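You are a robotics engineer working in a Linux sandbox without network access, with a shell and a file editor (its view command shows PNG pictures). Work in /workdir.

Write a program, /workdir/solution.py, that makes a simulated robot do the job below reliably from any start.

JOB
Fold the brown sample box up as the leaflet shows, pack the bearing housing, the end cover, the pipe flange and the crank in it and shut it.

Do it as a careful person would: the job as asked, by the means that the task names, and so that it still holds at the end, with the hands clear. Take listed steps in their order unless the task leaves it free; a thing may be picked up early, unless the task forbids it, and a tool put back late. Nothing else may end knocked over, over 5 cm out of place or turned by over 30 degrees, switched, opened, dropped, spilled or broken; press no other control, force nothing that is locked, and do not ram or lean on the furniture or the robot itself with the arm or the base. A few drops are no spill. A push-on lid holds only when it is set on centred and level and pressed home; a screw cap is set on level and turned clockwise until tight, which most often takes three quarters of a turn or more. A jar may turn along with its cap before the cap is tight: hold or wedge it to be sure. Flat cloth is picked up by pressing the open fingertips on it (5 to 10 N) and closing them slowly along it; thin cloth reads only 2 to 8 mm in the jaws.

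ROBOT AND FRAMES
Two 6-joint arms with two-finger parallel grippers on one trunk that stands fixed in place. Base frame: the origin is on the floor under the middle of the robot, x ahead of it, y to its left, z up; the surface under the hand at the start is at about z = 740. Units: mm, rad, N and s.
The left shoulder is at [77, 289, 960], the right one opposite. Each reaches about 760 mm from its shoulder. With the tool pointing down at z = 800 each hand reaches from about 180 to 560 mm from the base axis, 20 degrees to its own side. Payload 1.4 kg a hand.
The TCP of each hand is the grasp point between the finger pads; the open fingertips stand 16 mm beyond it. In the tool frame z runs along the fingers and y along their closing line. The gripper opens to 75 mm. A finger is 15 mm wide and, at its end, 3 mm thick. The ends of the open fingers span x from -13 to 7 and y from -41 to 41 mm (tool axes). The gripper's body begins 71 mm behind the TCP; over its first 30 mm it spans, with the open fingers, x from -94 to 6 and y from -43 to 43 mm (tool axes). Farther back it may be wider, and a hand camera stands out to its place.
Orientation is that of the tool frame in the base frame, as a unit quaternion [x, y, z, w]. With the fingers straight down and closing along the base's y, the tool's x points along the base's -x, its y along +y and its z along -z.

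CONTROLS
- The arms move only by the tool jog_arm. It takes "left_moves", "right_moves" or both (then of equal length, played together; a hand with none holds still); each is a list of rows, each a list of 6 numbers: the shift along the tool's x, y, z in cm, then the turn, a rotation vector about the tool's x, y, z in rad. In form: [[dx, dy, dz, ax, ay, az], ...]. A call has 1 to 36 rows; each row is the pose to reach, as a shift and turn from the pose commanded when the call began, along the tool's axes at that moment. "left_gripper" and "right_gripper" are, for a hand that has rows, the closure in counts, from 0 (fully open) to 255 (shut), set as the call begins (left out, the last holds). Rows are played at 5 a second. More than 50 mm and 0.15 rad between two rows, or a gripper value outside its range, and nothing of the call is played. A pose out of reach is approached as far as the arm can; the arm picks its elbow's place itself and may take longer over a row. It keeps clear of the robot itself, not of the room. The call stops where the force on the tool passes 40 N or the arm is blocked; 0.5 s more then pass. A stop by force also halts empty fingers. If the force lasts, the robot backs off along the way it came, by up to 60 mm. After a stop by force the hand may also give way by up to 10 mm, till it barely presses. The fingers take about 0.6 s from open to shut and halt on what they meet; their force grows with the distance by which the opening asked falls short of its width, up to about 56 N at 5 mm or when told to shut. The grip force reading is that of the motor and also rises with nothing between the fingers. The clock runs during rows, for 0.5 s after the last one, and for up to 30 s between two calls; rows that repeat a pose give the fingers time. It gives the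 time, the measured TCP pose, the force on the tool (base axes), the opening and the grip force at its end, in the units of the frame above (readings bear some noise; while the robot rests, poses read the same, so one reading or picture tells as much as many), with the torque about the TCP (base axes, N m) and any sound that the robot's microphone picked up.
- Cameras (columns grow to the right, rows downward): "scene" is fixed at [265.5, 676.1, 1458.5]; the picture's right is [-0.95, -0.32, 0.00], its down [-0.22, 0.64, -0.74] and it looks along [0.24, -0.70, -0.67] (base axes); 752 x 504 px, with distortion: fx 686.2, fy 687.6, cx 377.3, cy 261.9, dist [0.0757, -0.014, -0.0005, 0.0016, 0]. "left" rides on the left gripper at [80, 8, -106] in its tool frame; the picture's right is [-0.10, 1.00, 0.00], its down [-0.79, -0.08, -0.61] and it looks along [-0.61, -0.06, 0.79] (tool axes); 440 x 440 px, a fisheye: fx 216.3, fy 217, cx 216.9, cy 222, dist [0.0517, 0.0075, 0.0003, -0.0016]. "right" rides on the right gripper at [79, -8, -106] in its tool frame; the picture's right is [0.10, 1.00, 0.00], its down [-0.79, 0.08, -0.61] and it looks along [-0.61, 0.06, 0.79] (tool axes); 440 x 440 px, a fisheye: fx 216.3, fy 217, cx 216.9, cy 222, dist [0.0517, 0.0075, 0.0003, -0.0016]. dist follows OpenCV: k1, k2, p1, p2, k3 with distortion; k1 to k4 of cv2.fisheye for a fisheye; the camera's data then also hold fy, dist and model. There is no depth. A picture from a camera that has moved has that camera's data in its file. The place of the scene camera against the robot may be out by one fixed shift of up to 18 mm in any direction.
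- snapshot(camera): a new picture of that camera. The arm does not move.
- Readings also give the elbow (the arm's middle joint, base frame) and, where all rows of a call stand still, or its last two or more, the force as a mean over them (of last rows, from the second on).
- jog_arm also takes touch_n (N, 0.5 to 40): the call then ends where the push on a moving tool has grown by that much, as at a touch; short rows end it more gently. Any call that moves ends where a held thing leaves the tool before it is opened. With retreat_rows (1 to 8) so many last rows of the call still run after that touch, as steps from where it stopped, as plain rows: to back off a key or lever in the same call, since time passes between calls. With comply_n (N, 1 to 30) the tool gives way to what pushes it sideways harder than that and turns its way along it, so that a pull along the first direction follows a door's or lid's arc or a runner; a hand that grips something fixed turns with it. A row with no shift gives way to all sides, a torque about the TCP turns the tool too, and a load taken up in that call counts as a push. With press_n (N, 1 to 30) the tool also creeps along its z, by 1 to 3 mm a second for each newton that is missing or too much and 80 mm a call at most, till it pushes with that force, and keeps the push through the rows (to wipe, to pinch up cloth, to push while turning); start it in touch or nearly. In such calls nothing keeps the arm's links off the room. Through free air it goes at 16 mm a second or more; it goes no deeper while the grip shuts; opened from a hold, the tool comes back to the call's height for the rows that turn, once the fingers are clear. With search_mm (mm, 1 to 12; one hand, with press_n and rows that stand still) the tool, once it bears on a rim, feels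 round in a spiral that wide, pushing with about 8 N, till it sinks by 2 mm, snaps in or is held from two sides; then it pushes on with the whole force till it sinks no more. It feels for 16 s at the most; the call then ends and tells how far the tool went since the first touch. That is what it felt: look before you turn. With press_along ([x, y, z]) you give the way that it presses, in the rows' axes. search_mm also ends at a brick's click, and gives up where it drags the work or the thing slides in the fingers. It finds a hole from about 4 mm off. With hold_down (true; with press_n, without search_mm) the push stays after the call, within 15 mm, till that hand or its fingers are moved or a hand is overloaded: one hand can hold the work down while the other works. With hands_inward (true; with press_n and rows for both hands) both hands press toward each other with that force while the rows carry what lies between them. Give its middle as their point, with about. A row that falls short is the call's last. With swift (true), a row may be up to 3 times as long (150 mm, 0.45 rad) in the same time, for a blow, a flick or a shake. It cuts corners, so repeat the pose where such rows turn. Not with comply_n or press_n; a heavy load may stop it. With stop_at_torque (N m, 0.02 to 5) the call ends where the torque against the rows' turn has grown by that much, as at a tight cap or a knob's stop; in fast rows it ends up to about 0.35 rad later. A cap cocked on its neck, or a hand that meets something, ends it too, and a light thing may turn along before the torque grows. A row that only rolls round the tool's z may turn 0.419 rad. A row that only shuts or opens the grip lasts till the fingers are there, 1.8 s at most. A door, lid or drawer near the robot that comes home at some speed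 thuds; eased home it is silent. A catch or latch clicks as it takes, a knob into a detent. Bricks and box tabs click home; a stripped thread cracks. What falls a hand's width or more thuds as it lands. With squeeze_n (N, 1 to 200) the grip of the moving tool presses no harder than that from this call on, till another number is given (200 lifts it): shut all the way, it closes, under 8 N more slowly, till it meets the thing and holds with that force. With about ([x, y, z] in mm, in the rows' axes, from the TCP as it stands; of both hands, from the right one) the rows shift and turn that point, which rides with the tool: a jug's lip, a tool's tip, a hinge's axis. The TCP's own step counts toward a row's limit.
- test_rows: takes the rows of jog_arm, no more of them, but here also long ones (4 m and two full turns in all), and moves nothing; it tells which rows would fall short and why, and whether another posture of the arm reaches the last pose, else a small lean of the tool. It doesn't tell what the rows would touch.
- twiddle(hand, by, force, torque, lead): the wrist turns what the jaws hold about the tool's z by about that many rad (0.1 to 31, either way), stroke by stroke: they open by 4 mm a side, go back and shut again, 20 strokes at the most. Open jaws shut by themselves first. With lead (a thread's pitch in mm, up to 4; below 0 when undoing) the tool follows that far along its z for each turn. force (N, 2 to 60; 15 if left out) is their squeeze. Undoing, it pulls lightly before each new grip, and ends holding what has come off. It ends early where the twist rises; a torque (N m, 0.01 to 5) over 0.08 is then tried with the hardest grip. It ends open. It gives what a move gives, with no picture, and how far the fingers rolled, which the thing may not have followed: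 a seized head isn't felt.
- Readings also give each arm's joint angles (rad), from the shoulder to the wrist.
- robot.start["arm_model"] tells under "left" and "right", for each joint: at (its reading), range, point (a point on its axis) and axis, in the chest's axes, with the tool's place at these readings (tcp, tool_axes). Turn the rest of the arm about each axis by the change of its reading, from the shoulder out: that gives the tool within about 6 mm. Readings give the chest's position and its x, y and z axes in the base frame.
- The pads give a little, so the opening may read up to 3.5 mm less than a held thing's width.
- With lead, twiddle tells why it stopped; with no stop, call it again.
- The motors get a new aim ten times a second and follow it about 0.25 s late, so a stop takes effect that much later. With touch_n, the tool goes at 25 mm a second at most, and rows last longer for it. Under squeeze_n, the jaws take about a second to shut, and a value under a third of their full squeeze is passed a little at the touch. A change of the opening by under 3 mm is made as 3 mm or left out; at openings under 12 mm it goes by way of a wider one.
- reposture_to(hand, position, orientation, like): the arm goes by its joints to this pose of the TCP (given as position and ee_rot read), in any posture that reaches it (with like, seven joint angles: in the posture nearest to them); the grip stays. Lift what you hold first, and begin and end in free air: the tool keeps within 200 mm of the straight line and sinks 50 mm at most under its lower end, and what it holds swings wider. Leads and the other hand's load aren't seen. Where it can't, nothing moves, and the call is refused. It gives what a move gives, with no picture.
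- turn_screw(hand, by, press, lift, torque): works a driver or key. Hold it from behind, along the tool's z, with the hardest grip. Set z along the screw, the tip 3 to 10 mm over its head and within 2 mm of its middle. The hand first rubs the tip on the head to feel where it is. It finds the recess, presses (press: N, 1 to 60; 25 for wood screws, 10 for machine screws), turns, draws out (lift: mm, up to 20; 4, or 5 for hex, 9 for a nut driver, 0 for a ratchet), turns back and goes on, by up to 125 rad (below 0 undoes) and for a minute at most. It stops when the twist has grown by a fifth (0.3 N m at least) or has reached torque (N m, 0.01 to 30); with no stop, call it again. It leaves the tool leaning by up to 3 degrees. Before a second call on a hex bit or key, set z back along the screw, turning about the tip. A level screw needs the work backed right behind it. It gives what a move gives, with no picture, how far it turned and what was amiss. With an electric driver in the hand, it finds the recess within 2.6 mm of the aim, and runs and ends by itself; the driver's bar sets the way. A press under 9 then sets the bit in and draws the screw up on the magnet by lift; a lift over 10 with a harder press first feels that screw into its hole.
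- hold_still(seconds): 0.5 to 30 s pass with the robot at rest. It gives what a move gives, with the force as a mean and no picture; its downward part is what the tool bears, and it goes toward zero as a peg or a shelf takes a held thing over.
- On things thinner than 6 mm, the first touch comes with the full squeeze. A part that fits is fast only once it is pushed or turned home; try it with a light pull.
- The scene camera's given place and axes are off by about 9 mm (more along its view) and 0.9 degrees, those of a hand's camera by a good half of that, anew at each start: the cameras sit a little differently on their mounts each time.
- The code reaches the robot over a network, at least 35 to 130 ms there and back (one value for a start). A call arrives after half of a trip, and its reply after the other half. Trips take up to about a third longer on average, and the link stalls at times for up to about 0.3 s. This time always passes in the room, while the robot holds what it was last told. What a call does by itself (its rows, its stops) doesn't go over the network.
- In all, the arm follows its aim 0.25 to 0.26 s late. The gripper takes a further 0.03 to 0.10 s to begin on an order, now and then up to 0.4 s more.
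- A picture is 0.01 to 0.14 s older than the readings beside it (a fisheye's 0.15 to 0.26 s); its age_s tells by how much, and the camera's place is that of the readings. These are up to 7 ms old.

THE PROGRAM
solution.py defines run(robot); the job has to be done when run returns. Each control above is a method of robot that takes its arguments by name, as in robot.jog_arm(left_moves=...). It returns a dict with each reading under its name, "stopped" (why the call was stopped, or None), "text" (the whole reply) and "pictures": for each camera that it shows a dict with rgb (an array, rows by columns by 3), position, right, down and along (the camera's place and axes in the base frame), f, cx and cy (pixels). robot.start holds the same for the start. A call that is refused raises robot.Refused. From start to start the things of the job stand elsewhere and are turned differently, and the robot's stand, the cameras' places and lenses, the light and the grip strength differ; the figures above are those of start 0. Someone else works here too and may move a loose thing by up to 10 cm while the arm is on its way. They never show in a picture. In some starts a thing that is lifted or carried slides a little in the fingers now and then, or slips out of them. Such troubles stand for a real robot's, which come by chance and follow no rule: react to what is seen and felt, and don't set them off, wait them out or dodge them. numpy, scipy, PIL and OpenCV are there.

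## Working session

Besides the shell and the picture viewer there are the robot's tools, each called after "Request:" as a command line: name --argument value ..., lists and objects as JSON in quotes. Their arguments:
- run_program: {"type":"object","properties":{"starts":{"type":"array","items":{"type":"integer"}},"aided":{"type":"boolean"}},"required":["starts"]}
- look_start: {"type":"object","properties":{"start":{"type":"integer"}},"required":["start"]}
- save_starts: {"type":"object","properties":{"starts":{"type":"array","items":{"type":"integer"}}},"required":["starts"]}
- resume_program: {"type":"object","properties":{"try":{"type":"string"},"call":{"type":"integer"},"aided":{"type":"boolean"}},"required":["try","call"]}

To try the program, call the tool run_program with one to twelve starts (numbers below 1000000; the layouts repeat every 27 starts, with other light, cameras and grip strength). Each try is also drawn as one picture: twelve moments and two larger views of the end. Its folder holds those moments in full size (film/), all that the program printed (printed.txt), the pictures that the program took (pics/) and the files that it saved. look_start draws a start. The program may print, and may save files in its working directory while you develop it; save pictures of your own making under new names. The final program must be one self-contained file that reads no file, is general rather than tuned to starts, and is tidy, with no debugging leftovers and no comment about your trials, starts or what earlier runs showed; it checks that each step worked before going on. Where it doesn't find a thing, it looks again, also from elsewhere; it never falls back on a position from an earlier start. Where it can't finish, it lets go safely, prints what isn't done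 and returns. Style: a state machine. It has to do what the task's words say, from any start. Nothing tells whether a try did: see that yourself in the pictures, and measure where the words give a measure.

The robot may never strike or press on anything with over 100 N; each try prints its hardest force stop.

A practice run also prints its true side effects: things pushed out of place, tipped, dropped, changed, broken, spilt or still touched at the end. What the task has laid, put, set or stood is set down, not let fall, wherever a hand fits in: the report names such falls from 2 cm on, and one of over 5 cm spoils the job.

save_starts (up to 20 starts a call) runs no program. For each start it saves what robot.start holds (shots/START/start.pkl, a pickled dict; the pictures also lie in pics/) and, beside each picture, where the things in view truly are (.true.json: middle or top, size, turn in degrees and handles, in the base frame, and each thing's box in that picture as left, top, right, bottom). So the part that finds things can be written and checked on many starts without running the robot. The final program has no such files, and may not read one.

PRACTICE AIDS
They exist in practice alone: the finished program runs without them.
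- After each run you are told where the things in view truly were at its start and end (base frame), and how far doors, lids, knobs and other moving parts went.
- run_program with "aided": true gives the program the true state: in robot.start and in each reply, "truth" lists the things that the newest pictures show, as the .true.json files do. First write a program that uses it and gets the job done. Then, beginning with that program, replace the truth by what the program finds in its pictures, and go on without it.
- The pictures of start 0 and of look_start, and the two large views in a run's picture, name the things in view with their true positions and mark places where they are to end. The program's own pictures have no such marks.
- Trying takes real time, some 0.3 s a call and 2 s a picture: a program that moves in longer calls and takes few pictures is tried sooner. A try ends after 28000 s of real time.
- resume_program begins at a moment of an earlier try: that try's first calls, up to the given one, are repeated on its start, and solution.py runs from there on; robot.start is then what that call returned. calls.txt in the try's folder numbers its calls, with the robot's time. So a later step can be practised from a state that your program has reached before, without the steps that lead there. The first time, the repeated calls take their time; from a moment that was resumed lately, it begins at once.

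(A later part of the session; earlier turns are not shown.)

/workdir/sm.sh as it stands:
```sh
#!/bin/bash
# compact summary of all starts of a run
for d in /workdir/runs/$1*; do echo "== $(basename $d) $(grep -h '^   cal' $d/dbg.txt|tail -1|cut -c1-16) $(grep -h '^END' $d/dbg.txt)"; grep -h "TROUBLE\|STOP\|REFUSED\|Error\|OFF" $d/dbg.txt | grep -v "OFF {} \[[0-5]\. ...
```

Request:
run_program --starts '[28,33,37,38,40,43,51,29,31,42]' --aided true

```text
start 28: the program ran to its end; ended at 1163 s after 686 calls; force stops 0; side effects: none; picture: runs/068_start28/film.png
truly, at the start (base frame, mm): brown sample box middle [361.0, -174.0, 741.0], turned -20.0 degrees; bearing housing middle [337.0, 145.0, 751.0], turned -132.0 degrees; brown sample box inside top [361.0, -172.0, 743.0], turned -20.0 degrees; end cover middle [231.0, 170.0, 751.0], turned 13.0 degrees; pipe flange middle [298.0, -516.0, 752.0], turned 79.0 degrees; crank middle [315.0, -405.0, 751.0], turned -72.0 degrees; brown sample box left back ear middle [284.0, -45.0, 741.0], turned to 0.0 degrees (shut 90.0, open 0.0); brown sample box left lid wing middle [324.0, 41.0, 741.0], turned to 0.0 degrees (shut 90.0, open 0.0); brown sample box left side middle [251.0, -135.0, 741.0], turned to 0.0 degrees (shut 90.0, open 0.0); brown sample box back wall middle [393.0, -83.0, 741.0], turned to -0.0 degrees (shut 90.0, open 0.0); brown sample box lid middle [423.0, 3.0, 741.0], turned to 0.0 degrees (shut 90.0, open 0.0); brown sample box inner wall middle [313.0, -307.0, 741.0], turned to 0.0 degrees (shut 90.0, open 0.0); brown sample box wall top middle [321.0, -286.0, 741.0], turned to 0.0 degrees (shut 90.0, open 0.0); brown sample box front wall middle [328.0,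 -264.0, 741.0], turned to -0.0 degrees (shut 90.0, open 0.0); brown sample box left front ear middle [219.0, -227.0, 741.0], turned to 0.0 degrees (shut 90.0, open 0.0); brown sample box lid flap middle [452.0, 84.0, 741.0], turned to 0.0 degrees (shut 90.0, open 0.0)
truly, at the end (base frame, mm): brown sample box inside top [417.0, -1.0, 743.0], turned 89.0 degrees; brown sample box left side middle [417.0, -98.0, 761.0], turned to 89.3 degrees (shut 90.0, open 0.0); brown sample box left lid wing middle [415.0, -94.0, 762.0], turned to 87.1 degrees (shut 90.0, open 0.0); brown sample box right side middle [420.0, 95.0, 761.0], turned to 89.3 degrees (shut 90.0, open 0.0); brown sample box right lid wing middle [417.0, 91.0, 762.0], turned to 87.1 degrees (shut 90.0, open 0.0); brown sample box back wall middle [342.0, -1.0, 761.0], turned to 90.6 degrees (shut 90.0, open 0.0); brown sample box lid middle [414.0, -1.0, 777.0], turned to 92.3 degrees (shut 90.0, open 0.0); brown sample box wall top middle [492.0, -2.0, 781.0], turned to 75.7 degrees (shut 90.0, open 0.0); brown sample box inner wall middle [488.0, -2.0, 763.0], turned to 102.9 degrees (shut 90.0, open 0.0); brown sample box front wall middle [495.0, -2.0, 761.0], turned to 89.5 degrees (shut 90.0, open 0.0)
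truly, parts that move: brown sample box left back ear turns from 90 (shut) to 0 (open) degrees: 0 at the start, -77.5 to 148.6 on the way, 90 at the end; brown sample box left lid wing turns from 90 (shut) to 0 (open) degrees: 0 at the start, 0 to 97.6 on the way, 87.1 at the end; brown sample box left side turns from 90 (shut) to 0 (open) degrees: 0 at the start, 0 to 160.3 on the way, 89.3 at the end; brown sample box back wall turns from 90 (shut) to 0 (open) degrees: -0 at the start, -0.2 to 90.6 on the way, 90.6 at the end; brown sample box lid turns from 90 (shut) to 0 (open) degrees: 0 at the start, -0.2 to 92.3 on the way, 92.3 at the end; brown sample box inner wall turns from 90 (shut) to 0 (open) degrees: 0 at the start, 0 to 110.3 on the way, 102.9 at the end; brown sample box wall top turns from 90 (shut) to 0 (open) degrees: 0 at the start, -0.7 to 96.6 on the way, 75.7 at the end; brown sample box front wall turns from 90 (shut) to 0 (open) degrees: -0 at the start, -0.6 to 90.8 on the way, 89.5 at the end

start 33: the program ran to its end; ended at 1063 s after 629 calls; force stops 0; side effects: none; picture: runs/068_start33/film.png
truly, at the start (base frame, mm): brown sample box middle [494.0, -42.0, 741.0], turned 58.0 degrees; bearing housing middle [423.0, 214.0, 751.0], turned -45.0 degrees; brown sample box inside top [493.0, -41.0, 743.0], turned 58.0 degrees; end cover middle [437.0, 361.0, 751.0], turned 125.0 degrees; pipe flange middle [375.0, -327.0, 752.0], turned 67.0 degrees; crank middle [406.0, -221.0, 751.0], turned -59.0 degrees; brown sample box right lid wing middle [390.0, 150.0, 741.0], turned to 0.0 degrees (shut 90.0, open 0.0); brown sample box lid flap middle [262.0, 104.0, 741.0], turned to 0.0 degrees (shut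 90.0, open 0.0); brown sample box lid middle [336.0, 58.0, 741.0], turned to -0.0 degrees (shut 90.0, open 0.0); brown sample box right back ear middle [475.0, 107.0, 741.0], turned to 0.0 degrees (shut 90.0, open 0.0); brown sample box back wall middle [413.0, 10.0, 741.0], turned to -0.0 degrees (shut 90.0, open 0.0); brown sample box left lid wing middle [277.0, -31.0, 741.0], turned to 0.0 degrees (shut 90.0, open 0.0); brown sample box left back ear middle [352.0, -89.0, 741.0], turned to 0.0 degrees (shut 90.0, open 0.0); brown sample box right side middle [556.0, 57.0, 741.0], turned to 0.0 degrees (shut 90.0, open 0.0); brown sample box left side middle [433.0, -140.0, 741.0], turned to 0.0 degrees (shut 90.0, open 0.0); brown sample box left front ear middle [515.0, -192.0, 741.0], turned to 0.0 degrees (shut 90.0, open 0.0)
truly, at the end (base frame, mm): brown sample box middle [386.0, -93.0, 742.0], turned 0.0 degrees; bearing housing middle [390.0, 445.0, 751.0], turned 30.0 degrees; brown sample box inside top [386.0, -92.0, 743.0], turned 0.0 degrees; end cover middle [437.0, 361.0, 751.0], turned 125.0 degrees; pipe flange middle [485.0, -386.0, 752.0], turned -173.0 degrees; crank middle [382.0, -426.0, 751.0], turned -1.0 degrees; brown sample box left front ear middle [314.0, -167.0, 761.0], turned to 89.5 degrees (shut 90.0, open 0.0); brown sample box wall top middle [387.0, -167.0, 781.0], turned to 75.1 degrees (shut 90.0, open 0.0); brown sample box front wall middle [387.0, -170.0, 761.0], turned to 89.5 degrees (shut 90.0, open 0.0); brown sample box inner wall middle [387.0, -163.0, 763.0], turned to 103.5 degrees (shut 90.0, open 0.0); brown sample box lid flap middle [386.0, 180.0, 742.0], turned to 0.6 degrees (shut 90.0, open 0.0); brown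 sample box left side middle [290.0, -94.0, 761.0], turned to 90.5 degrees (shut 90.0, open 0.0); brown sample box left lid wing middle [279.0, 96.0, 742.0], turned to 0.2 degrees (shut 90.0, open 0.0); brown sample box lid middle [386.0, 94.0, 741.0], turned to 0.0 degrees (shut 90.0, open 0.0); brown sample box right side middle [483.0, -93.0, 761.0], turned to 89.7 degrees (shut 90.0, open 0.0); brown sample box left back ear middle [312.0, -19.0, 761.0], turned to 85.3 degrees (shut 90.0, open 0.0)
truly, parts that move: brown sample box right lid wing turns from 90 (shut) to 0 (open) degrees: 0 at the start, 0 to 0.3 on the way, 0.3 at the end; brown sample box lid flap turns from 90 (shut) to 0 (open) degrees: 0 at the start, 0 to 6.6 on the way, 0.6 at the end; brown sample box lid turns from 90 (shut) to 0 (open) degrees: -0 at the start, -0.4 to 0.1 on the way, 0 at the end; brown sample box right back ear turns from 90 (shut) to 0 (open) degrees: 0 at the start, -76.9 to 139.2 on the way, 79.8 at the end; brown sample box back wall turns from 90 (shut) to 0 (open) degrees: -0 at the start, -0.2 to 0.6 on the way, -0 at the end; brown sample box left lid wing turns from 90 (shut) to 0 (open) degrees: 0 at the start, 0 to 0.2 on the way, 0.2 at the end; brown sample box left back ear turns from 90 (shut) to 0 (open) degrees: 0 at the start, -77.5 to 148.4 on the way, 85.3 at the end; brown sample box right side turns from 90 (shut) to 0 (open) degrees: 0 at the start, 0 to 160.1 on the way, 89.7 at the end
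Not done: creasing the flap, creasing the wings, raising the back wall, packing the parts, shutting the lid

start 37: the program ran to its end; ended at 1342 s after 759 calls; force stops 0; side effects: none; picture: runs/068_start37/film.png
truly, at the start (base frame, mm): brown sample box middle [296.0, 13.0, 741.0], turned -103.0 degrees; bearing housing middle [321.0, 202.0, 751.0], turned 97.0 degrees; brown sample box inside top [297.0, 12.0, 743.0], turned -103.0 degrees; end cover middle [512.0, 142.0, 751.0], turned -148.0 degrees; pipe flange middle [265.0, -215.0, 752.0], turned 106.0 degrees; crank middle [358.0, -235.0, 751.0], turned -43.0 degrees; brown sample box left side middle [321.0, 126.0, 741.0], turned to 0.0 degrees (shut 90.0, open 0.0); brown sample box right back ear middle [363.0, -121.0, 741.0], turned to 0.0 degrees (shut 90.0, open 0.0); brown sample box right side middle [270.0, -101.0, 741.0], turned to 0.0 degrees (shut 90.0, open 0.0); brown sample box left front ear middle [226.0, 147.0, 741.0], turned to 0.0 degrees (shut 90.0, open 0.0); brown sample box left back ear middle [414.0, 105.0, 741.0], turned to 0.0 degrees (shut 90.0, open 0.0); brown sample box right lid wing middle [457.0, -133.0, 741.0], turned to 0.0 degrees (shut 90.0, open 0.0); brown sample box back wall middle [389.0, -8.0, 741.0], turned to -0.0 degrees (shut 90.0, open 0.0); brown sample box right front ear middle [175.0, -79.0, 741.0], turned to 0.0 degrees (shut 90.0, open 0.0); brown sample box front wall middle [202.0, 34.0, 741.0], turned to -0.0 degrees (shut 90.0, open 0.0); brown sample box wall top middle [179.0, 39.0, 741.0], turned to -0.0 degrees (shut 90.0, open 0.0)
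truly, at the end (base frame, mm): brown sample box middle [402.0, -109.0, 741.0], turned -1.0 degrees; bearing housing middle [404.0, 381.0, 751.0], turned 172.0 degrees; brown sample box inside top [402.0, -107.0, 743.0], turned -1.0 degrees; end cover middle [503.0, 383.0, 751.0], turned -88.0 degrees; pipe flange middle [401.0, -387.0, 752.0], turned -178.0 degrees; crank middle [499.0, -387.0, 751.0], turned 46.0 degrees; brown sample box inner wall middle [400.0, -217.0, 790.0], turned to 52.4 degrees (shut 90.0, open 0.0); brown sample box wall top middle [400.0, -218.0, 769.0], turned to 9.3 degrees (shut 90.0, open 0.0); brown sample box left front ear middle [328.0, -183.0, 762.0], turned to 85.3 degrees (shut 90.0, open 0.0); brown sample box front wall middle [400.0, -201.0, 754.0], turned to 39.1 degrees (shut 90.0, open 0.0); brown sample box lid flap middle [407.0, 165.0, 742.0], turned to 0.0 degrees (shut 90.0, open 0.0); brown sample box left side middle [305.0, -107.0, 761.0], turned to 88.3 degrees (shut 90.0, open 0.0); brown sample box right front ear middle [473.0, -185.0, 761.0], turned to 86.8 degrees (shut 90.0, open 0.0); brown sample box left lid wing middle [299.0, 83.0, 742.0], turned to 0.2 degrees (shut 90.0, open 0.0); brown sample box lid middle [406.0, 78.0, 742.0], turned to -0.1 degrees (shut 90.0, open 0.0); brown sample box right side middle [499.0, -111.0, 761.0], turned to 89.4 degrees (shut 90.0, open 0.0)
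truly, parts that move: brown sample box left side turns from 90 (shut) to 0 (open) degrees: 0 at the start, 0 to 159.2 on the way, 88.3 at the end; brown sample box right back ear turns from 90 (shut) to 0 (open) degrees: 0 at the start, -76.8 to 152.6 on the way, 87.6 at the end; brown sample box right side turns from 90 (shut) to 0 (open) degrees: 0 at the start, 0 to 160 on the way, 89.4 at the end; brown sample box left front ear turns from 90 (shut) to 0 (open) degrees: 0 at the start, -74 to 147.5 on the way, 85.3 at the end; brown sample box left back ear turns from 90 (shut) to 0 (open) degrees: 0 at the start, -74 to 154.5 on the way, 88.8 at the end; brown sample box right lid wing turns from 90 (shut) to 0 (open) degrees: 0 at the start, 0 to 0.2 on the way, 0.2 at the end; brown sample box back wall turns from 90 (shut) to 0 (open) degrees: -0 at the start, -0.2 to 1 on the way, 0.1 at the end; brown sample box right front ear turns from 90 (shut) to 0 (open) degrees: 0 at the start, -76.9 to 150.2 on the way, 86.8 at the end
survey: the views of the blank disagree
Not done: rolling the front wall in, creasing the flap, creasing the wings, raising the back wall, packing the parts, shutting the lid

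start 38: the program ran to its end; ended at 1325 s after 727 calls; force stops 0; side effects: none; picture: runs/068_start38/film.png
truly, at the start (base frame, mm): brown sample box middle [524.0, -36.0, 741.0], turned 128.0 degrees; bearing housing middle [364.0, 204.0, 751.0], turned -173.0 degrees; brown sample box inside top [523.0, -37.0, 743.0], turned 128.0 degrees; end cover middle [513.0, 250.0, 751.0], turned 153.0 degrees; pipe flange middle [360.0, -320.0, 752.0], turned 70.0 degrees; crank middle [618.0, -213.0, 751.0], turned 160.0 degrees; brown sample box right back ear middle [378.0, -5.0, 741.0], turned to 0.0 degrees (shut 90.0, open 0.0); brown sample box right side middle [452.0, 55.0, 741.0], turned to 0.0 degrees (shut 90.0, open 0.0); brown sample box right lid wing middle [309.0, -71.0, 741.0], turned to 0.0 degrees (shut 90.0, open 0.0); brown sample box right front ear middle [529.0, 115.0, 741.0], turned to 0.0 degrees (shut 90.0, open 0.0); brown sample box back wall middle [449.0, -96.0, 741.0], turned to -0.0 degrees (shut 90.0, open 0.0); brown sample box lid flap middle [310.0, -207.0, 741.0], turned to 0.0 degrees (shut 90.0, open 0.0); brown sample box lid middle [378.0, -153.0, 741.0], turned to 0.0 degrees (shut 90.0, open 0.0); brown sample box left lid wing middle [442.0, -238.0, 741.0], turned to 0.0 degrees (shut 90.0, open 0.0); brown sample box front wall middle [600.0, 23.0, 741.0], turned to -0.0 degrees (shut 90.0, open 0.0); brown sample box wall top middle [618.0, 38.0, 741.0], turned to 0.0 degrees (shut 90.0, open 0.0)
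truly, at the end (base frame, mm): brown sample box middle [383.0, -109.0, 741.0], turned 1.0 degrees; bearing housing middle [378.0, 389.0, 751.0], turned -84.0 degrees; brown sample box inside top [383.0, -107.0, 743.0], turned 1.0 degrees; end cover middle [477.0, 391.0, 751.0], turned 47.0 degrees; pipe flange middle [381.0, -388.0, 752.0], turned 174.0 degrees; crank middle [482.0, -385.0, 751.0], turned 174.0 degrees; brown sample box inner wall middle [385.0, -217.0, 790.0], turned to 56.0 degrees (shut 90.0, open 0.0); brown sample box wall top middle [385.0, -218.0, 769.0], turned to 5.7 degrees (shut 90.0, open 0.0); brown sample box left front ear middle [313.0, -184.0, 760.0], turned to 89.1 degrees (shut 90.0, open 0.0); brown sample box front wall middle [385.0, -201.0, 754.0], turned to 39.8 degrees (shut 90.0, open 0.0); brown sample box lid flap middle [379.0, 165.0, 742.0], turned to -0.0 degrees (shut 90.0, open 0.0); brown sample box left side middle [288.0, -111.0, 761.0], turned to 91.9 degrees (shut 90.0, open 0.0); brown sample box right front ear middle [456.0, -181.0, 760.0], turned to 90.1 degrees (shut 90.0, open 0.0); brown sample box left lid wing middle [274.0, 79.0, 742.0], turned to 0.1 degrees (shut 90.0, open 0.0); brown sample box lid middle [380.0, 78.0, 742.0], turned to -0.1 degrees (shut 90.0, open 0.0); brown sample box right side middle [479.0, -108.0, 761.0], turned to 92.1 degrees (shut 90.0, open 0.0)
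truly, parts that move: brown sample box right back ear turns from 90 (shut) to 0 (open) degrees: 0 at the start, -78.9 to 146 on the way, 83.6 at the end; brown sample box right side turns from 90 (shut) to 0 (open) degrees: 0 at the start, 0 to 160.7 on the way, 92.1 at the end; brown sample box right lid wing turns from 90 (shut) to 0 (open) degrees: 0 at the start, 0 to 0.2 on the way, 0.1 at the end; brown sample box right front ear turns from 90 (shut) to 0 (open) degrees: 0 at the start, -78.9 to 161.9 on the way, 90.1 at the end; brown sample box back wall turns from 90 (shut) to 0 (open) degrees: -0 at the start, -0.2 to 0.5 on the way, 0.1 at the end; brown sample box lid flap turns from 90 (shut) to 0 (open) degrees: 0 at the start, 0 to 0 on the way, -0 at the end; brown sample box lid turns from 90 (shut) to 0 (open) degrees: 0 at the start, -0.6 to 0.1 on the way, -0.1 at the end; brown sample box left lid wing turns from 90 (shut) to 0 (open) degrees: 0 at the start, 0 to 0.3 on the way, 0.1 at the end
clear: the end cover isn't in the fingers
clear: stopped in row 6 (left hand): the held thing left the tool; the commanded pose is now the measured one
Not done: rolling the front wall in, creasing the flap, creasing the wings, raising the back wall, packing the parts, shutting the lid

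start 40: the program ran to its end; ended at 784 s after 511 calls; force stops 0; side effects: none; picture: runs/068_start40/film.png
truly, at the start (base frame, mm): brown sample box middle [493.0, 14.0, 741.0], turned 89.0 degrees; bearing housing middle [345.0, 174.0, 751.0], turned 175.0 degrees; brown sample box inside top [491.0, 14.0, 743.0], turned 89.0 degrees; end cover middle [538.0, 283.0, 751.0], turned -173.0 degrees; pipe flange middle [482.0, -321.0, 752.0], turned -158.0 degrees; crank middle [614.0, -226.0, 751.0], turned 138.0 degrees; brown sample box right lid wing middle [305.0, 124.0, 741.0], turned to 0.0 degrees (shut 90.0, open 0.0); brown sample box right back ear middle [399.0, 131.0, 741.0], turned to 0.0 degrees (shut 90.0, open 0.0); brown sample box lid middle [305.0, 17.0, 741.0], turned to -0.0 degrees (shut 90.0, open 0.0); brown sample box back wall middle [396.0, 16.0, 741.0], turned to -0.0 degrees (shut 90.0, open 0.0); brown sample box lid flap middle [219.0, 19.0, 741.0], turned to -0.0 degrees (shut 90.0, open 0.0); brown sample box right side middle [495.0, 130.0, 741.0], turned to 0.0 degrees (shut 90.0, open 0.0); brown sample box left lid wing middle [301.0, -89.0, 741.0], turned to 0.0 degrees (shut 90.0, open 0.0); brown sample box left back ear middle [395.0, -100.0, 741.0], turned to 0.0 degrees (shut 90.0, open 0.0); brown sample box right front ear middle [592.0, 128.0, 741.0], turned to 0.0 degrees (shut 90.0, open 0.0); brown sample box left side middle [490.0, -102.0, 741.0], turned to 0.0 degrees (shut 90.0, open 0.0)
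truly, at the end (base frame, mm): brown sample box middle [415.0, 6.0, 741.0], turned 85.0 degrees; bearing housing middle [392.0, 384.0, 751.0], turned -96.0 degrees; brown sample box inside top [414.0, 6.0, 743.0], turned 85.0 degrees; end cover middle [486.0, 377.0, 751.0], turned -128.0 degrees; pipe flange middle [376.0, -388.0, 752.0], turned 142.0 degrees; crank middle [472.0, -391.0, 751.0], turned 137.0 degrees; brown sample box right back ear middle [336.0, 127.0, 759.0], turned to -41.9 degrees (shut 90.0, open 0.0); brown sample box right lid wing middle [236.0, 130.0, 741.0], turned to 0.0 degrees (shut 90.0, open 0.0); brown sample box right side middle [424.0, 104.0, 761.0], turned to 84.2 degrees (shut 90.0, open 0.0); brown sample box left side middle [406.0, -94.0, 761.0], turned to 78.1 degrees (shut 90.0, open 0.0); brown sample box left back ear middle [332.0, -65.0, 765.0], turned to 82.0 degrees (shut 90.0, open 0.0); brown sample box left lid wing middle [217.0, -83.0, 741.0], turned to 0.0 degrees (shut 90.0, open 0.0); brown sample box left front ear middle [477.0, -77.0, 765.0], turned to 98.9 degrees (shut 90.0, open 0.0); brown sample box back wall middle [319.0, 15.0, 742.0], turned to 0.2 degrees (shut 90.0, open 0.0); brown sample box lid middle [229.0, 23.0, 741.0], turned to -0.9 degrees (shut 90.0, open 0.0); brown sample box right front ear middle [516.0, 83.0, 762.0], turned to 33.7 degrees (shut 90.0, open 0.0)
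truly, parts that move: brown sample box right lid wing turns from 90 (shut) to 0 (open) degrees: 0 at the start, 0 to 0 on the way, 0 at the end; brown sample box right back ear turns from 90 (shut) to 0 (open) degrees: 0 at the start, -77.5 to 0.1 on the way, -41.9 at the end; brown sample box lid turns from 90 (shut) to 0 (open) degrees: -0 at the start, -0.9 to 0.1 on the way, -0.9 at the end; brown sample box back wall turns from 90 (shut) to 0 (open) degrees: -0 at the start, -0 to 0.4 on the way, 0.2 at the end; brown sample box lid flap turns from 90 (shut) to 0 (open) degrees: -0 at the start, -0 to -0 on the way, -0 at the end; brown sample box right side turns from 90 (shut) to 0 (open) degrees: 0 at the start, 0 to 160.3 on the way, 84.2 at the end; brown sample box left lid wing turns from 90 (shut) to 0 (open) degrees: 0 at the start, 0 to 0 on the way, 0 at the end; brown sample box left back ear turns from 90 (shut) to 0 (open) degrees: 0 at the start, -78.4 to 142.6 on the way, 82 at the end
sides: the right hand can't get to [ 403. -115.  782.]
sides: row 2 (row 2: joint 4 at its end (1 is at the shoulder); short by 15.0 mm and 0.017 rad)
sides: the right hand can't get to [ 402. -110.  782.]
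sides: the right hand can't get to [ 400. -110.  782.]
sides: the right hand can't get to [ 399. -109.  782.]
sides: the right hand can't get to [ 400. -110.  782.]
sides: the right hand can't get to [ 400. -110.  782.]
ears: the left hand can't get to [541.  92. 807.]
ears: the left hand can't get to [542.  95. 806.]
ears: the left hand can't get to [547.  97. 806.]
ears: the left hand can't get to [546.  96. 806.]
ears: the left hand can't get to [546.  96. 806.]
ears: the left hand can't get to [547.  96. 806.]
ears: the left hand can't get to [547.  97. 806.]
ears: the left hand can't get to [546.  97. 806.]
ears: the left hand can't get to [547.  96. 806.]
ears: the left hand can't get to [547.  97. 806.]
ears: the left hand can't get to [546.  97. 806.]
ears: the left hand can't get to [547.  97. 806.]
ears: the left hand can't get to [547.  96. 806.]
Not done: tucking the ears in, rolling the front wall in, creasing the flap, creasing the wings, raising the back wall, packing the parts, shutting the lid

start 43: the program ran to its end; ended at 1247 s after 787 calls; force stops 0; side effects: none; picture: runs/068_start43/film.png
truly, at the start (base frame, mm): brown sample box middle [458.0, -85.0, 741.0], turned -67.0 degrees; bearing housing middle [591.0, 312.0, 751.0], turned -77.0 degrees; brown sample box inside top [460.0, -84.0, 743.0], turned -67.0 degrees; end cover middle [510.0, 140.0, 751.0], turned -38.0 degrees; pipe flange middle [391.0, -357.0, 752.0], turned 22.0 degrees; crank middle [682.0, -233.0, 751.0], turned 72.0 degrees; brown sample box inner wall middle [327.0, -139.0, 741.0], turned to 0.0 degrees (shut 90.0, open 0.0); brown sample box wall top middle [348.0, -131.0, 741.0], turned to -0.0 degrees (shut 90.0, open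 0.0); brown sample box right front ear middle [413.0, -229.0, 741.0], turned to 0.0 degrees (shut 90.0, open 0.0); brown sample box front wall middle [369.0, -122.0, 741.0], turned to -0.0 degrees (shut 90.0, open 0.0); brown sample box right side middle [503.0, -192.0, 741.0], turned to 0.0 degrees (shut 90.0, open 0.0); brown sample box left front ear middle [324.0, -15.0, 741.0], turned to 0.0 degrees (shut 90.0, open 0.0); brown sample box left side middle [414.0, 22.0, 741.0], turned to 0.0 degrees (shut 90.0, open 0.0); brown sample box right back ear middle [591.0, -155.0, 741.0], turned to 0.0 degrees (shut 90.0, open 0.0); brown sample box back wall middle [547.0, -48.0, 741.0], turned to -0.0 degrees (shut 90.0, open 0.0); brown sample box left back ear middle [502.0, 59.0, 741.0], turned to 0.0 degrees (shut 90.0, open 0.0)
truly, at the end (base frame, mm): brown sample box middle [383.0, -104.0, 741.0], turned -2.0 degrees; bearing housing middle [385.0, 386.0, 751.0], turned -62.0 degrees; brown sample box inside top [383.0, -102.0, 743.0], turned -2.0 degrees; end cover middle [488.0, 387.0, 751.0], turned 51.0 degrees; pipe flange middle [391.0, -357.0, 752.0], turned 22.0 degrees; crank middle [389.0, -464.0, 751.0], turned 91.0 degrees; brown sample box inner wall middle [380.0, -190.0, 789.0], turned to 79.5 degrees (shut 90.0, open 0.0); brown sample box wall top middle [380.0, -206.0, 776.0], turned to 17.1 degrees (shut 90.0, open 0.0); brown sample box left front ear middle [309.0, -176.0, 760.0], turned to 88.3 degrees (shut 90.0, open 0.0); brown sample box front wall middle [380.0, -193.0, 757.0], turned to 52.5 degrees (shut 90.0, open 0.0); brown sample box lid flap middle [390.0, 170.0, 742.0], turned to 0.0 degrees (shut 90.0, open 0.0); brown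 sample box right front ear middle [452.0, -180.0, 760.0], turned to 88.3 degrees (shut 90.0, open 0.0); brown sample box left side middle [287.0, -102.0, 761.0], turned to 92.3 degrees (shut 90.0, open 0.0); brown sample box left lid wing middle [281.0, 88.0, 742.0], turned to 0.0 degrees (shut 90.0, open 0.0); brown sample box lid middle [388.0, 83.0, 742.0], turned to -0.3 degrees (shut 90.0, open 0.0); brown sample box right side middle [478.0, -107.0, 761.0], turned to 92.2 degrees (shut 90.0, open 0.0)
truly, parts that move: brown sample box inner wall turns from 90 (shut) to 0 (open) degrees: 0 at the start, 0 to 134 on the way, 79.5 at the end; brown sample box wall top turns from 90 (shut) to 0 (open) degrees: -0 at the start, -1 to 34.8 on the way, 17.1 at the end; brown sample box right front ear turns from 90 (shut) to 0 (open) degrees: 0 at the start, -77.2 to 147.3 on the way, 88.3 at the end; brown sample box front wall turns from 90 (shut) to 0 (open) degrees: -0 at the start, -0.6 to 90.8 on the way, 52.5 at the end; brown sample box right side turns from 90 (shut) to 0 (open) degrees: 0 at the start, 0 to 160.2 on the way, 92.2 at the end; brown sample box left front ear turns from 90 (shut) to 0 (open) degrees: 0 at the start, -78.8 to 152.5 on the way, 88.3 at the end; brown sample box left side turns from 90 (shut) to 0 (open) degrees: 0 at the start, 0 to 160.6 on the way, 92.3 at the end; brown sample box right back ear turns from 90 (shut) to 0 (open) degrees: 0 at the start, -77.2 to 154.4 on the way, 88.6 at the end
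Not done: rolling the front wall in, creasing the flap, creasing the wings, raising the back wall, packing the parts, shutting the lid

start 51: the program ran to its end; ended at 1002 s after 594 calls; force stops 0; side effects: none; picture: runs/068_start51/film.png
truly, at the start (base frame, mm): brown sample box middle [413.0, 43.0, 741.0], turned -75.0 degrees; bearing housing middle [394.0, 227.0, 751.0], turned 140.0 degrees; brown sample box inside top [414.0, 43.0, 743.0], turned -75.0 degrees; end cover middle [267.0, 293.0, 751.0], turned -158.0 degrees; pipe flange middle [278.0, -162.0, 752.0], turned -170.0 degrees; crank middle [594.0, -78.0, 751.0], turned 15.0 degrees; brown sample box right front ear middle [350.0, -95.0, 741.0], turned to 0.0 degrees (shut 90.0, open 0.0); brown sample box wall top middle [298.0, 11.0, 741.0], turned to 0.0 degrees (shut 90.0, open 0.0); brown sample box front wall middle [320.0, 17.0, 741.0], turned to -0.0 degrees (shut 90.0, open 0.0); brown sample box inner wall middle [276.0, 5.0, 741.0], turned to 0.0 degrees (shut 90.0, open 0.0); brown sample box left side middle [382.0, 155.0, 741.0], turned to 0.0 degrees (shut 90.0, open 0.0); brown sample box left front ear middle [288.0, 129.0, 741.0], turned to 0.0 degrees (shut 90.0, open 0.0); brown sample box right side middle [444.0, -69.0, 741.0], turned to 0.0 degrees (shut 90.0, open 0.0); brown sample box left back ear middle [474.0, 180.0, 741.0], turned to 0.0 degrees (shut 90.0, open 0.0); brown sample box right back ear middle [536.0, -43.0, 741.0], turned to 0.0 degrees (shut 90.0, open 0.0); brown sample box back wall middle [506.0, 68.0, 741.0], turned to -0.0 degrees (shut 90.0, open 0.0)
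truly, at the end (base frame, mm): brown sample box middle [384.0, -84.0, 742.0], turned 1.0 degrees; bearing housing middle [377.0, 395.0, 751.0], turned 51.0 degrees; brown sample box inside top [384.0, -82.0, 743.0], turned 1.0 degrees; end cover middle [483.0, 393.0, 751.0], turned -83.0 degrees; pipe flange middle [386.0, -380.0, 752.0], turned -93.0 degrees; crank middle [485.0, -380.0, 751.0], turned 2.0 degrees; brown sample box left front ear middle [314.0, -159.0, 761.0], turned to 89.5 degrees (shut 90.0, open 0.0); brown sample box wall top middle [386.0, -158.0, 781.0], turned to 80.7 degrees (shut 90.0, open 0.0); brown sample box front wall middle [386.0, -161.0, 761.0], turned to 89.3 degrees (shut 90.0, open 0.0); brown sample box lid flap middle [379.0, 190.0, 742.0], turned to 0.2 degrees (shut 90.0, open 0.0); brown sample box inner wall middle [386.0, -154.0, 762.0], turned to 98.1 degrees (shut 90.0, open 0.0); brown sample box left side middle [288.0, -86.0, 761.0], turned to 90.2 degrees (shut 90.0, open 0.0); brown sample box left lid wing middle [274.0, 103.0, 742.0], turned to 0.3 degrees (shut 90.0, open 0.0); brown sample box lid middle [380.0, 103.0, 741.0], turned to 0.0 degrees (shut 90.0, open 0.0); brown sample box right side middle [481.0, -82.0, 761.0], turned to 90.6 degrees (shut 90.0, open 0.0); brown sample box left back ear middle [309.0, -12.0, 761.0], turned to 88.9 degrees (shut 90.0, open 0.0)
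truly, parts that move: brown sample box right front ear turns from 90 (shut) to 0 (open) degrees: 0 at the start, -78.3 to 149.1 on the way, 89.5 at the end; brown sample box wall top turns from 90 (shut) to 0 (open) degrees: 0 at the start, -0.8 to 97.6 on the way, 80.7 at the end; brown sample box front wall turns from 90 (shut) to 0 (open) degrees: -0 at the start, -0.5 to 90.7 on the way, 89.3 at the end; brown sample box inner wall turns from 90 (shut) to 0 (open) degrees: 0 at the start, 0 to 109.4 on the way, 98.1 at the end; brown sample box left side turns from 90 (shut) to 0 (open) degrees: 0 at the start, 0 to 160.6 on the way, 90.2 at the end; brown sample box left front ear turns from 90 (shut) to 0 (open) degrees: 0 at the start, -78.9 to 148.8 on the way, 89.5 at the end; brown sample box right side turns from 90 (shut) to 0 (open) degrees: 0 at the start, 0 to 160.5 on the way, 90.6 at the end; brown sample box left back ear turns from 90 (shut) to 0 (open) degrees: 0 at the start, -78.9 to 154.6 on the way, 88.9 at the end
Not done: creasing the flap, creasing the wings, raising the back wall, packing the parts, shutting the lid

start 29: the program ran to its end; ended at 1203 s after 765 calls; force stops 0; side effects: none; picture: runs/068_start29/film.png
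truly, at the start (base frame, mm): brown sample box middle [379.0, -55.0, 741.0], turned -94.0 degrees; bearing housing middle [506.0, 171.0, 751.0], turned 130.0 degrees; brown sample box inside top [381.0, -55.0, 743.0], turned -94.0 degrees; end cover middle [377.0, 226.0, 751.0], turned -162.0 degrees; pipe flange middle [398.0, -441.0, 752.0], turned 98.0 degrees; crank middle [301.0, -272.0, 751.0], turned -31.0 degrees; brown sample box right side middle [371.0, -171.0, 741.0], turned to 0.0 degrees (shut 90.0, open 0.0); brown sample box left front ear middle [290.0, 68.0, 741.0], turned to 0.0 degrees (shut 90.0, open 0.0); brown sample box left side middle [387.0, 61.0, 741.0], turned to 0.0 degrees (shut 90.0, open 0.0); brown sample box right front ear middle [274.0, -164.0, 741.0], turned to 0.0 degrees (shut 90.0, open 0.0); brown sample box right back ear middle [466.0, -177.0, 741.0], turned to 0.0 degrees (shut 90.0, open 0.0); brown sample box front wall middle [283.0, -48.0, 741.0], turned to -0.0 degrees (shut 90.0, open 0.0); brown sample box wall top middle [260.0, -47.0, 741.0], turned to 0.0 degrees (shut 90.0, open 0.0); brown sample box left back ear middle [482.0, 54.0, 741.0], turned to 0.0 degrees (shut 90.0, open 0.0); brown sample box inner wall middle [238.0, -45.0, 741.0], turned to 0.0 degrees (shut 90.0, open 0.0); brown sample box back wall middle [475.0, -62.0, 741.0], turned to -0.0 degrees (shut 90.0, open 0.0)
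truly, at the end (base frame, mm): brown sample box middle [387.0, -101.0, 741.0], turned -1.0 degrees; bearing housing middle [495.0, 387.0, 751.0], turned 176.0 degrees; brown sample box inside top [387.0, -100.0, 743.0], turned -1.0 degrees; end cover middle [394.0, 386.0, 751.0], turned -87.0 degrees; pipe flange middle [398.0, -441.0, 752.0], turned 98.0 degrees; crank middle [495.0, -385.0, 751.0], turned 44.0 degrees; brown sample box wall top middle [385.0, -203.0, 776.0], turned to 21.5 degrees (shut 90.0, open 0.0); brown sample box inner wall middle [385.0, -186.0, 787.0], turned to 81.3 degrees (shut 90.0, open 0.0); brown sample box left front ear middle [314.0, -174.0, 760.0], turned to 88.3 degrees (shut 90.0, open 0.0); brown sample box front wall middle [385.0, -190.0, 757.0], turned to 52.5 degrees (shut 90.0, open 0.0); brown sample box lid flap middle [394.0, 172.0, 742.0], turned to 0.0 degrees (shut 90.0, open 0.0); brown sample box right front ear middle [457.0, -177.0, 760.0], turned to 88.6 degrees (shut 90.0, open 0.0); brown sample box left side middle [291.0, -99.0, 761.0], turned to 92.2 degrees (shut 90.0, open 0.0); brown sample box left lid wing middle [285.0, 91.0, 742.0], turned to 0.0 degrees (shut 90.0, open 0.0); brown sample box lid middle [392.0, 86.0, 742.0], turned to -0.2 degrees (shut 90.0, open 0.0); brown sample box right side middle [483.0, -104.0, 761.0], turned to 92.3 degrees (shut 90.0, open 0.0)
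truly, parts that move: brown sample box right side turns from 90 (shut) to 0 (open) degrees: 0 at the start, 0 to 159.7 on the way, 92.3 at the end; brown sample box left front ear turns from 90 (shut) to 0 (open) degrees: 0 at the start, -77.4 to 151.2 on the way, 88.3 at the end; brown sample box left side turns from 90 (shut) to 0 (open) degrees: 0 at the start, 0 to 160.2 on the way, 92.2 at the end; brown sample box right front ear turns from 90 (shut) to 0 (open) degrees: 0 at the start, -75.8 to 154.2 on the way, 88.6 at the end; brown sample box right back ear turns from 90 (shut) to 0 (open) degrees: 0 at the start, -75.7 to 164.2 on the way, 94.5 at the end; brown sample box front wall turns from 90 (shut) to 0 (open) degrees: -0 at the start, -0.7 to 90.9 on the way, 52.5 at the end; brown sample box wall top turns from 90 (shut) to 0 (open) degrees: 0 at the start, -1.1 to 45.2 on the way, 21.5 at the end; brown sample box left back ear turns from 90 (shut) to 0 (open) degrees: 0 at the start, -77.4 to 148.9 on the way, 85.3 at the end
Not done: rolling the front wall in, creasing the flap, creasing the wings, raising the back wall, packing the parts, shutting the lid

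start 31: the program ran to its end; ended at 1275 s after 691 calls; force stops 0; side effects: none; picture: runs/068_start31/film.png
truly, at the start (base frame, mm): brown sample box middle [488.0, -46.0, 741.0], turned -24.0 degrees; bearing housing middle [601.0, 327.0, 751.0], turned 164.0 degrees; brown sample box inside top [489.0, -44.0, 743.0], turned -24.0 degrees; end cover middle [389.0, 234.0, 751.0], turned -32.0 degrees; pipe flange middle [494.0, -272.0, 752.0], turned 156.0 degrees; crank middle [348.0, -251.0, 751.0], turned 153.0 degrees; brown sample box left front ear middle [342.0, -86.0, 741.0], turned to 0.0 degrees (shut 90.0, open 0.0); brown sample box inner wall middle [430.0, -174.0, 741.0], turned to 0.0 degrees (shut 90.0, open 0.0); brown sample box wall top middle [439.0, -154.0, 741.0], turned to 0.0 degrees (shut 90.0, open 0.0); brown sample box front wall middle [448.0, -133.0, 741.0], turned to -0.0 degrees (shut 90.0, open 0.0); brown sample box left side middle [383.0, 3.0, 741.0], turned to 0.0 degrees (shut 90.0, open 0.0); brown sample box left back ear middle [423.0, 89.0, 741.0], turned to 0.0 degrees (shut 90.0, open 0.0); brown sample box left lid wing middle [470.0, 171.0, 741.0], turned to 0.0 degrees (shut 90.0, open 0.0); brown sample box right front ear middle [553.0, -182.0, 741.0], turned to 0.0 degrees (shut 90.0, open 0.0); brown sample box back wall middle [528.0, 42.0, 741.0], turned to -0.0 degrees (shut 90.0, open 0.0); brown sample box right side middle [594.0, -94.0, 741.0], turned to 0.0 degrees (shut 90.0, open 0.0)
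truly, at the end (base frame, mm): brown sample box middle [392.0, -113.0, 741.0], turned -2.0 degrees; bearing housing middle [495.0, 380.0, 751.0], turned 174.0 degrees; brown sample box inside top [392.0, -111.0, 743.0], turned -2.0 degrees; end cover middle [398.0, 384.0, 751.0], turned -2.0 degrees; pipe flange middle [489.0, -393.0, 752.0], turned -130.0 degrees; crank middle [389.0, -391.0, 751.0], turned -178.0 degrees; brown sample box inner wall middle [388.0, -221.0, 790.0], turned to 56.8 degrees (shut 90.0, open 0.0); brown sample box wall top middle [388.0, -222.0, 769.0], turned to 4.2 degrees (shut 90.0, open 0.0); brown sample box left front ear middle [318.0, -184.0, 760.0], turned to 89.1 degrees (shut 90.0, open 0.0); brown sample box front wall middle [389.0, -205.0, 754.0], turned to 40.3 degrees (shut 90.0, open 0.0); brown sample box lid flap middle [400.0, 161.0, 742.0], turned to -0.0 degrees (shut 90.0, open 0.0); brown sample box right front ear middle [461.0, -189.0, 760.0], turned to 88.1 degrees (shut 90.0, open 0.0); brown sample box left side middle [296.0, -110.0, 761.0], turned to 92.0 degrees (shut 90.0, open 0.0); brown sample box left lid wing middle [291.0, 80.0, 742.0], turned to 0.0 degrees (shut 90.0, open 0.0); brown sample box lid middle [397.0, 74.0, 742.0], turned to -0.1 degrees (shut 90.0, open 0.0); brown sample box right side middle [487.0, -116.0, 761.0], turned to 92.0 degrees (shut 90.0, open 0.0)
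truly, parts that move: brown sample box left front ear turns from 90 (shut) to 0 (open) degrees: 0 at the start, -76.9 to 154.6 on the way, 89.1 at the end; brown sample box inner wall turns from 90 (shut) to 0 (open) degrees: 0 at the start, 0 to 115.6 on the way, 56.8 at the end; brown sample box wall top turns from 90 (shut) to 0 (open) degrees: 0 at the start, -0.9 to 18.8 on the way, 4.2 at the end; brown sample box front wall turns from 90 (shut) to 0 (open) degrees: -0 at the start, -0.5 to 90.7 on the way, 40.3 at the end; brown sample box left side turns from 90 (shut) to 0 (open) degrees: 0 at the start, 0 to 160.1 on the way, 92 at the end; brown sample box left back ear turns from 90 (shut) to 0 (open) degrees: 0 at the start, -76.9 to 151.8 on the way, 71 at the end; brown sample box left lid wing turns from 90 (shut) to 0 (open) degrees: 0 at the start, 0 to 0.1 on the way, 0 at the end; brown sample box right front ear turns from 90 (shut) to 0 (open) degrees: 0 at the start, -78.2 to 152.5 on the way, 88.1 at the end
Not done: rolling the front wall in, creasing the flap, creasing the wings, raising the back wall, packing the parts, shutting the lid

start 42: the program ran to its end; ended at 459 s after 347 calls; force stops 0; side effects: none; picture: runs/068_start42/film.png
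truly, at the start (base frame, mm): brown sample box middle [459.0, -69.0, 741.0], turned 64.0 degrees; bearing housing middle [374.0, 330.0, 751.0], turned 133.0 degrees; brown sample box inside top [458.0, -68.0, 743.0], turned 64.0 degrees; end cover middle [423.0, 205.0, 751.0], turned 180.0 degrees; pipe flange middle [293.0, -164.0, 752.0], turned 79.0 degrees; crank middle [281.0, -342.0, 751.0], turned 33.0 degrees; brown sample box right lid wing middle [335.0, 110.0, 741.0], turned to 0.0 degrees (shut 90.0, open 0.0); brown sample box lid middle [291.0, 13.0, 741.0], turned to 0.0 degrees (shut 90.0, open 0.0); brown sample box right back ear middle [424.0, 77.0, 741.0], turned to 0.0 degrees (shut 90.0, open 0.0); brown sample box lid flap middle [213.0, 51.0, 741.0], turned to 0.0 degrees (shut 90.0, open 0.0); brown sample box back wall middle [373.0, -27.0, 741.0], turned to -0.0 degrees (shut 90.0, open 0.0); brown sample box left lid wing middle [242.0, -81.0, 741.0], turned to 0.0 degrees (shut 90.0, open 0.0); brown sample box left back ear middle [323.0, -131.0, 741.0], turned to 0.0 degrees (shut 90.0, open 0.0); brown sample box right side middle [510.0, 35.0, 741.0], turned to 0.0 degrees (shut 90.0, open 0.0); brown sample box left side middle [408.0, -173.0, 741.0], turned to 0.0 degrees (shut 90.0, open 0.0); brown sample box left front ear middle [496.0, -216.0, 741.0], turned to 0.0 degrees (shut 90.0, open 0.0)
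truly, at the end (base frame, mm): brown sample box middle [425.0, -9.0, 741.0], turned 84.0 degrees; bearing housing middle [378.0, 390.0, 751.0], turned 177.0 degrees; brown sample box inside top [423.0, -9.0, 743.0], turned 84.0 degrees; end cover middle [477.0, 413.0, 751.0], turned -138.0 degrees; pipe flange middle [382.0, -382.0, 752.0], turned 94.0 degrees; crank middle [484.0, -380.0, 751.0], turned 137.0 degrees; brown sample box left back ear middle [323.0, -113.0, 758.0], turned to -42.4 degrees (shut 90.0, open 0.0); brown sample box right lid wing middle [248.0, 117.0, 742.0], turned to 0.0 degrees (shut 90.0, open 0.0); brown sample box right back ear middle [343.0, 116.0, 742.0], turned to 0.1 degrees (shut 90.0, open 0.0); brown sample box left side middle [414.0, -108.0, 761.0], turned to 81.7 degrees (shut 90.0, open 0.0); brown sample box left lid wing middle [225.0, -95.0, 742.0], turned to 0.0 degrees (shut 90.0, open 0.0); brown sample box right side middle [438.0, 106.0, 742.0], turned to 0.3 degrees (shut 90.0, open 0.0); brown sample box left front ear middle [503.0, -134.0, 758.0], turned to -42.2 degrees (shut 90.0, open 0.0); brown sample box back wall middle [329.0, 1.0, 742.0], turned to 0.1 degrees (shut 90.0, open 0.0); brown sample box lid middle [239.0, 11.0, 742.0], turned to -0.1 degrees (shut 90.0, open 0.0); brown sample box right front ear middle [535.0, 95.0, 742.0], turned to 0.1 degrees (shut 90.0, open 0.0)
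truly, parts that move: brown sample box right lid wing turns from 90 (shut) to 0 (open) degrees: 0 at the start, 0 to 0 on the way, 0 at the end; brown sample box lid turns from 90 (shut) to 0 (open) degrees: 0 at the start, -0.1 to 0 on the way, -0.1 at the end; brown sample box right back ear turns from 90 (shut) to 0 (open) degrees: 0 at the start, 0 to 0.1 on the way, 0.1 at the end; brown sample box lid flap turns from 90 (shut) to 0 (open) degrees: 0 at the start, 0 to 0 on the way, 0 at the end; brown sample box back wall turns from 90 (shut) to 0 (open) degrees: -0 at the start, -0 to 0.2 on the way, 0.1 at the end; brown sample box left lid wing turns from 90 (shut) to 0 (open) degrees: 0 at the start, 0 to 0 on the way, 0 at the end; brown sample box left back ear turns from 90 (shut) to 0 (open) degrees: 0 at the start, -77.7 to 0.1 on the way, -42.4 at the end; brown sample box right side turns from 90 (shut) to 0 (open) degrees: 0 at the start, 0 to 0.3 on the way, 0.3 at the end
clear: stopped in row 15 (left hand): the held thing left the tool; the commanded pose is now the measured one
sides: the left hand can't get to [411. 102. 782.]
sides: the left hand can't get to [410. 102. 782.]
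sides: the left hand can't get to [411. 102. 782.]
sides: the left hand can't get to [410. 102. 782.]
sides: the left hand can't get to [410. 102. 782.]
sides: the left hand can't get to [410. 102. 782.]
sides: the left hand can't get to [410. 102. 782.]
sides: the left hand can't get to [411. 102. 782.]
sides: the left hand can't get to [410. 102. 782.]
sides: the left hand can't get to [410. 102. 782.]
sides: the left hand can't get to [410. 102. 782.]
sides: the left hand can't get to [410. 102. 782.]
sides: the left hand can't get to [410. 102. 782.]
sides: the left hand can't get to [410. 102. 782.]
sides: the left hand can't get to [410. 102. 782.]
sides: the left hand can't get to [409. 102. 782.]
sides: the left hand can't get to [410. 102. 782.]
sides: the left hand can't get to [410. 102. 782.]
sides: the left hand can't get to [410. 102. 782.]
sides: the left hand can't get to [410. 102. 782.]
Not done: raising the sides, tucking the ears in, rolling the front wall in, creasing the flap, creasing the wings, raising the back wall, packing the parts, shutting the lid
```

```bash
cd /workdir; ./sm.sh 068 100 5
```

```text
== 068_start28    cal 17 2.1243 END None [1, 3, 8, 6, 6, 6, 3, 9, 2, 6, 3] calls 686 clock 1162.7 real 1280
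      1     OFF {'RB': -11, 'LW': 9} [2.9 0.5]
      1     OFF {'RB': -11} [0.5 0.3]
    true (413,-3,89.2) LS89 RS89 LF90 RF90 LB90 RB90 F90 T76 I103 B91 L92 LW87 RW87 FL102
== 068_start29    cal 15 2.7695 END front [1, 4, 2, 5, 7, 23, 0, 0, 0, 0, 0] calls 765 clock 1203.4 real 1401
      1     OFF {'LF': -7} [1.3 0.2]
      1    STOP 436 stopped in row 2 (right hand): the held thing left the tool; the commanded pose is now t
      1    STOP 531 stopped in row 2 (right hand): the held thing left the tool; the commanded pose is now t
      1    STOP 625 stopped in row 2 (right hand): the held thing left the tool; the commanded pose is now t
      1    STOP 676 stopped in row 2 (right hand): the held thing left the tool; the commanded pose is now t
    true (377,-103,-1.7) LS92 RS92 LF88 RF89 LB85 RB94 F52 T22 I81
== 068_start31    cal 17 2.6388 END front [1, 5, 6, 5, 7, 23, 0, 0, 0, 0, 0] calls 691 clock 1274.7 real 1409
      1     OFF {'LF': -7} [0.9 0.2]
    true (382,-109,-1.5) LS92 RS92 LF89 RF88 LB71 RB84 F40 T4 I57
== 068_start33    cal 16 1.6221 END flap [1, 4, 3, 8, 7, 6, 15, 0, 0, 0, 0] calls 629 clock 1062.5 real 1184
      1     OFF {'LB': -9} [0.9 0.1]
      1     OFF {'LB': -9} [1.7 0. ]
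      1     OFF {'LB': -8} [1.1 0.3]
      1     OFF {'RF': -7} [1.9 0.1]
    true (385,-97,0.4) LS91 RS90 LF90 RF90 LB85 RB80 F90 T75 I104
== 068_start37    cal 17 1.7670 END front [2, 5, 2, 8, 7, 23, 0, 0, 0, 0, 0] calls 759 clock 1342.3 real 1571
      1   TROUBLE survey the views of the blank disagree
    true (387,-105,-0.9) LS89 RS89 LF85 RF87 LB89 RB88 F39 T9 I52
== 068_start38    cal 17 1.8798 END front [1, 7, 3, 6, 7, 23, 0, 0, 0, 0, 0] calls 727 clock 1324.8 real 1523
      1   TROUBLE clear the end cover isn't in the fingers
      1    STOP 130 stopped in row 6 (left hand): the held thing left the tool; the commanded pose is now th
      1   TROUBLE clear stopped in row 6 (left hand): the held thing left the tool; the commanded pose is no
      1     OFF {'RB': -11} [1.9 0.1]
    true (386,-113,1.0) LS92 RS92 LF89 RF90 LB85 RB84 F40 T6 I55
== 068_start40    cal 12 2.5697 END ears [1, 5, 2, 12, 19, 0, 0, 0, 0, 0, 0] calls 511 clock 783.9 real 872
      1    STOP 76 stopped in row 2 (left hand): the held thing left the tool; the commanded pose is now the
      1   TROUBLE sides the right hand can't get to [ 403. -115.  782.]
      1   TROUBLE sides row 2 (row 2: joint 4 at its end (1 is at the shoulder); short by 15.0 mm and 0.017 
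      1   TROUBLE sides the right hand can't get to [ 402. -110.  782.]
      1   TROUBLE sides the right hand can't get to [ 400. -110.  782.]
    true (422,7,84.1) LS78 RS84 LF99 RF34 LB82 RB-42
== 068_start42    cal 15 2.4055 END sides [1, 6, 2, 23, 0, 0, 0, 0, 0, 0, 0] calls 347 clock 458.6 real 559
      1    STOP 111 stopped in row 15 (left hand): the held thing left the tool; the commanded pose is now t
      1   TROUBLE clear stopped in row 15 (left hand): the held thing left the tool; the commanded pose is n
      1   TROUBLE sides the left hand can't get to [411. 102. 782.]
      1   TROUBLE sides the left hand can't get to [410. 102. 782.]
      1   TROUBLE sides the left hand can't get to [411. 102. 782.]
    true (427,-15,83.0) LS82 LF-42 LB-42
== 068_start43    cal 17 2.1848 END front [1, 4, 3, 5, 7, 23, 0, 0, 0, 0, 0] calls 787 clock 1247.2 real 1529
      1     OFF {'LF': -8} [1.  0.1]
      1    STOP 472 stopped in row 2 (right hand): the held thing left the tool; the commanded pose is now t
      1    STOP 523 stopped in row 2 (right hand): the held thing left the tool; the commanded pose is now t
      1    STOP 552 stopped in row 2 (right hand): the held thing left the tool; the commanded pose is now t
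      1    STOP 625 stopped in row 2 (right hand): the held thing left the tool; the commanded pose is now t
    true (381,-104,-1.7) LS92 RS92 LF88 RF88 LB86 RB89 F52 T16 I80
== 068_start51    cal 16 1.8618 END flap [1, 5, 2, 6, 7, 5, 15, 0, 0, 0, 0] calls 594 clock 1002.1 real 1215
      1    STOP 390 stopped in row 2 (right hand): the held thing left the tool; the commanded pose is now t
    true (386,-96,1.1) LS90 RS91 LF90 RF90 LB89 RB72 F89 T81 I98
```

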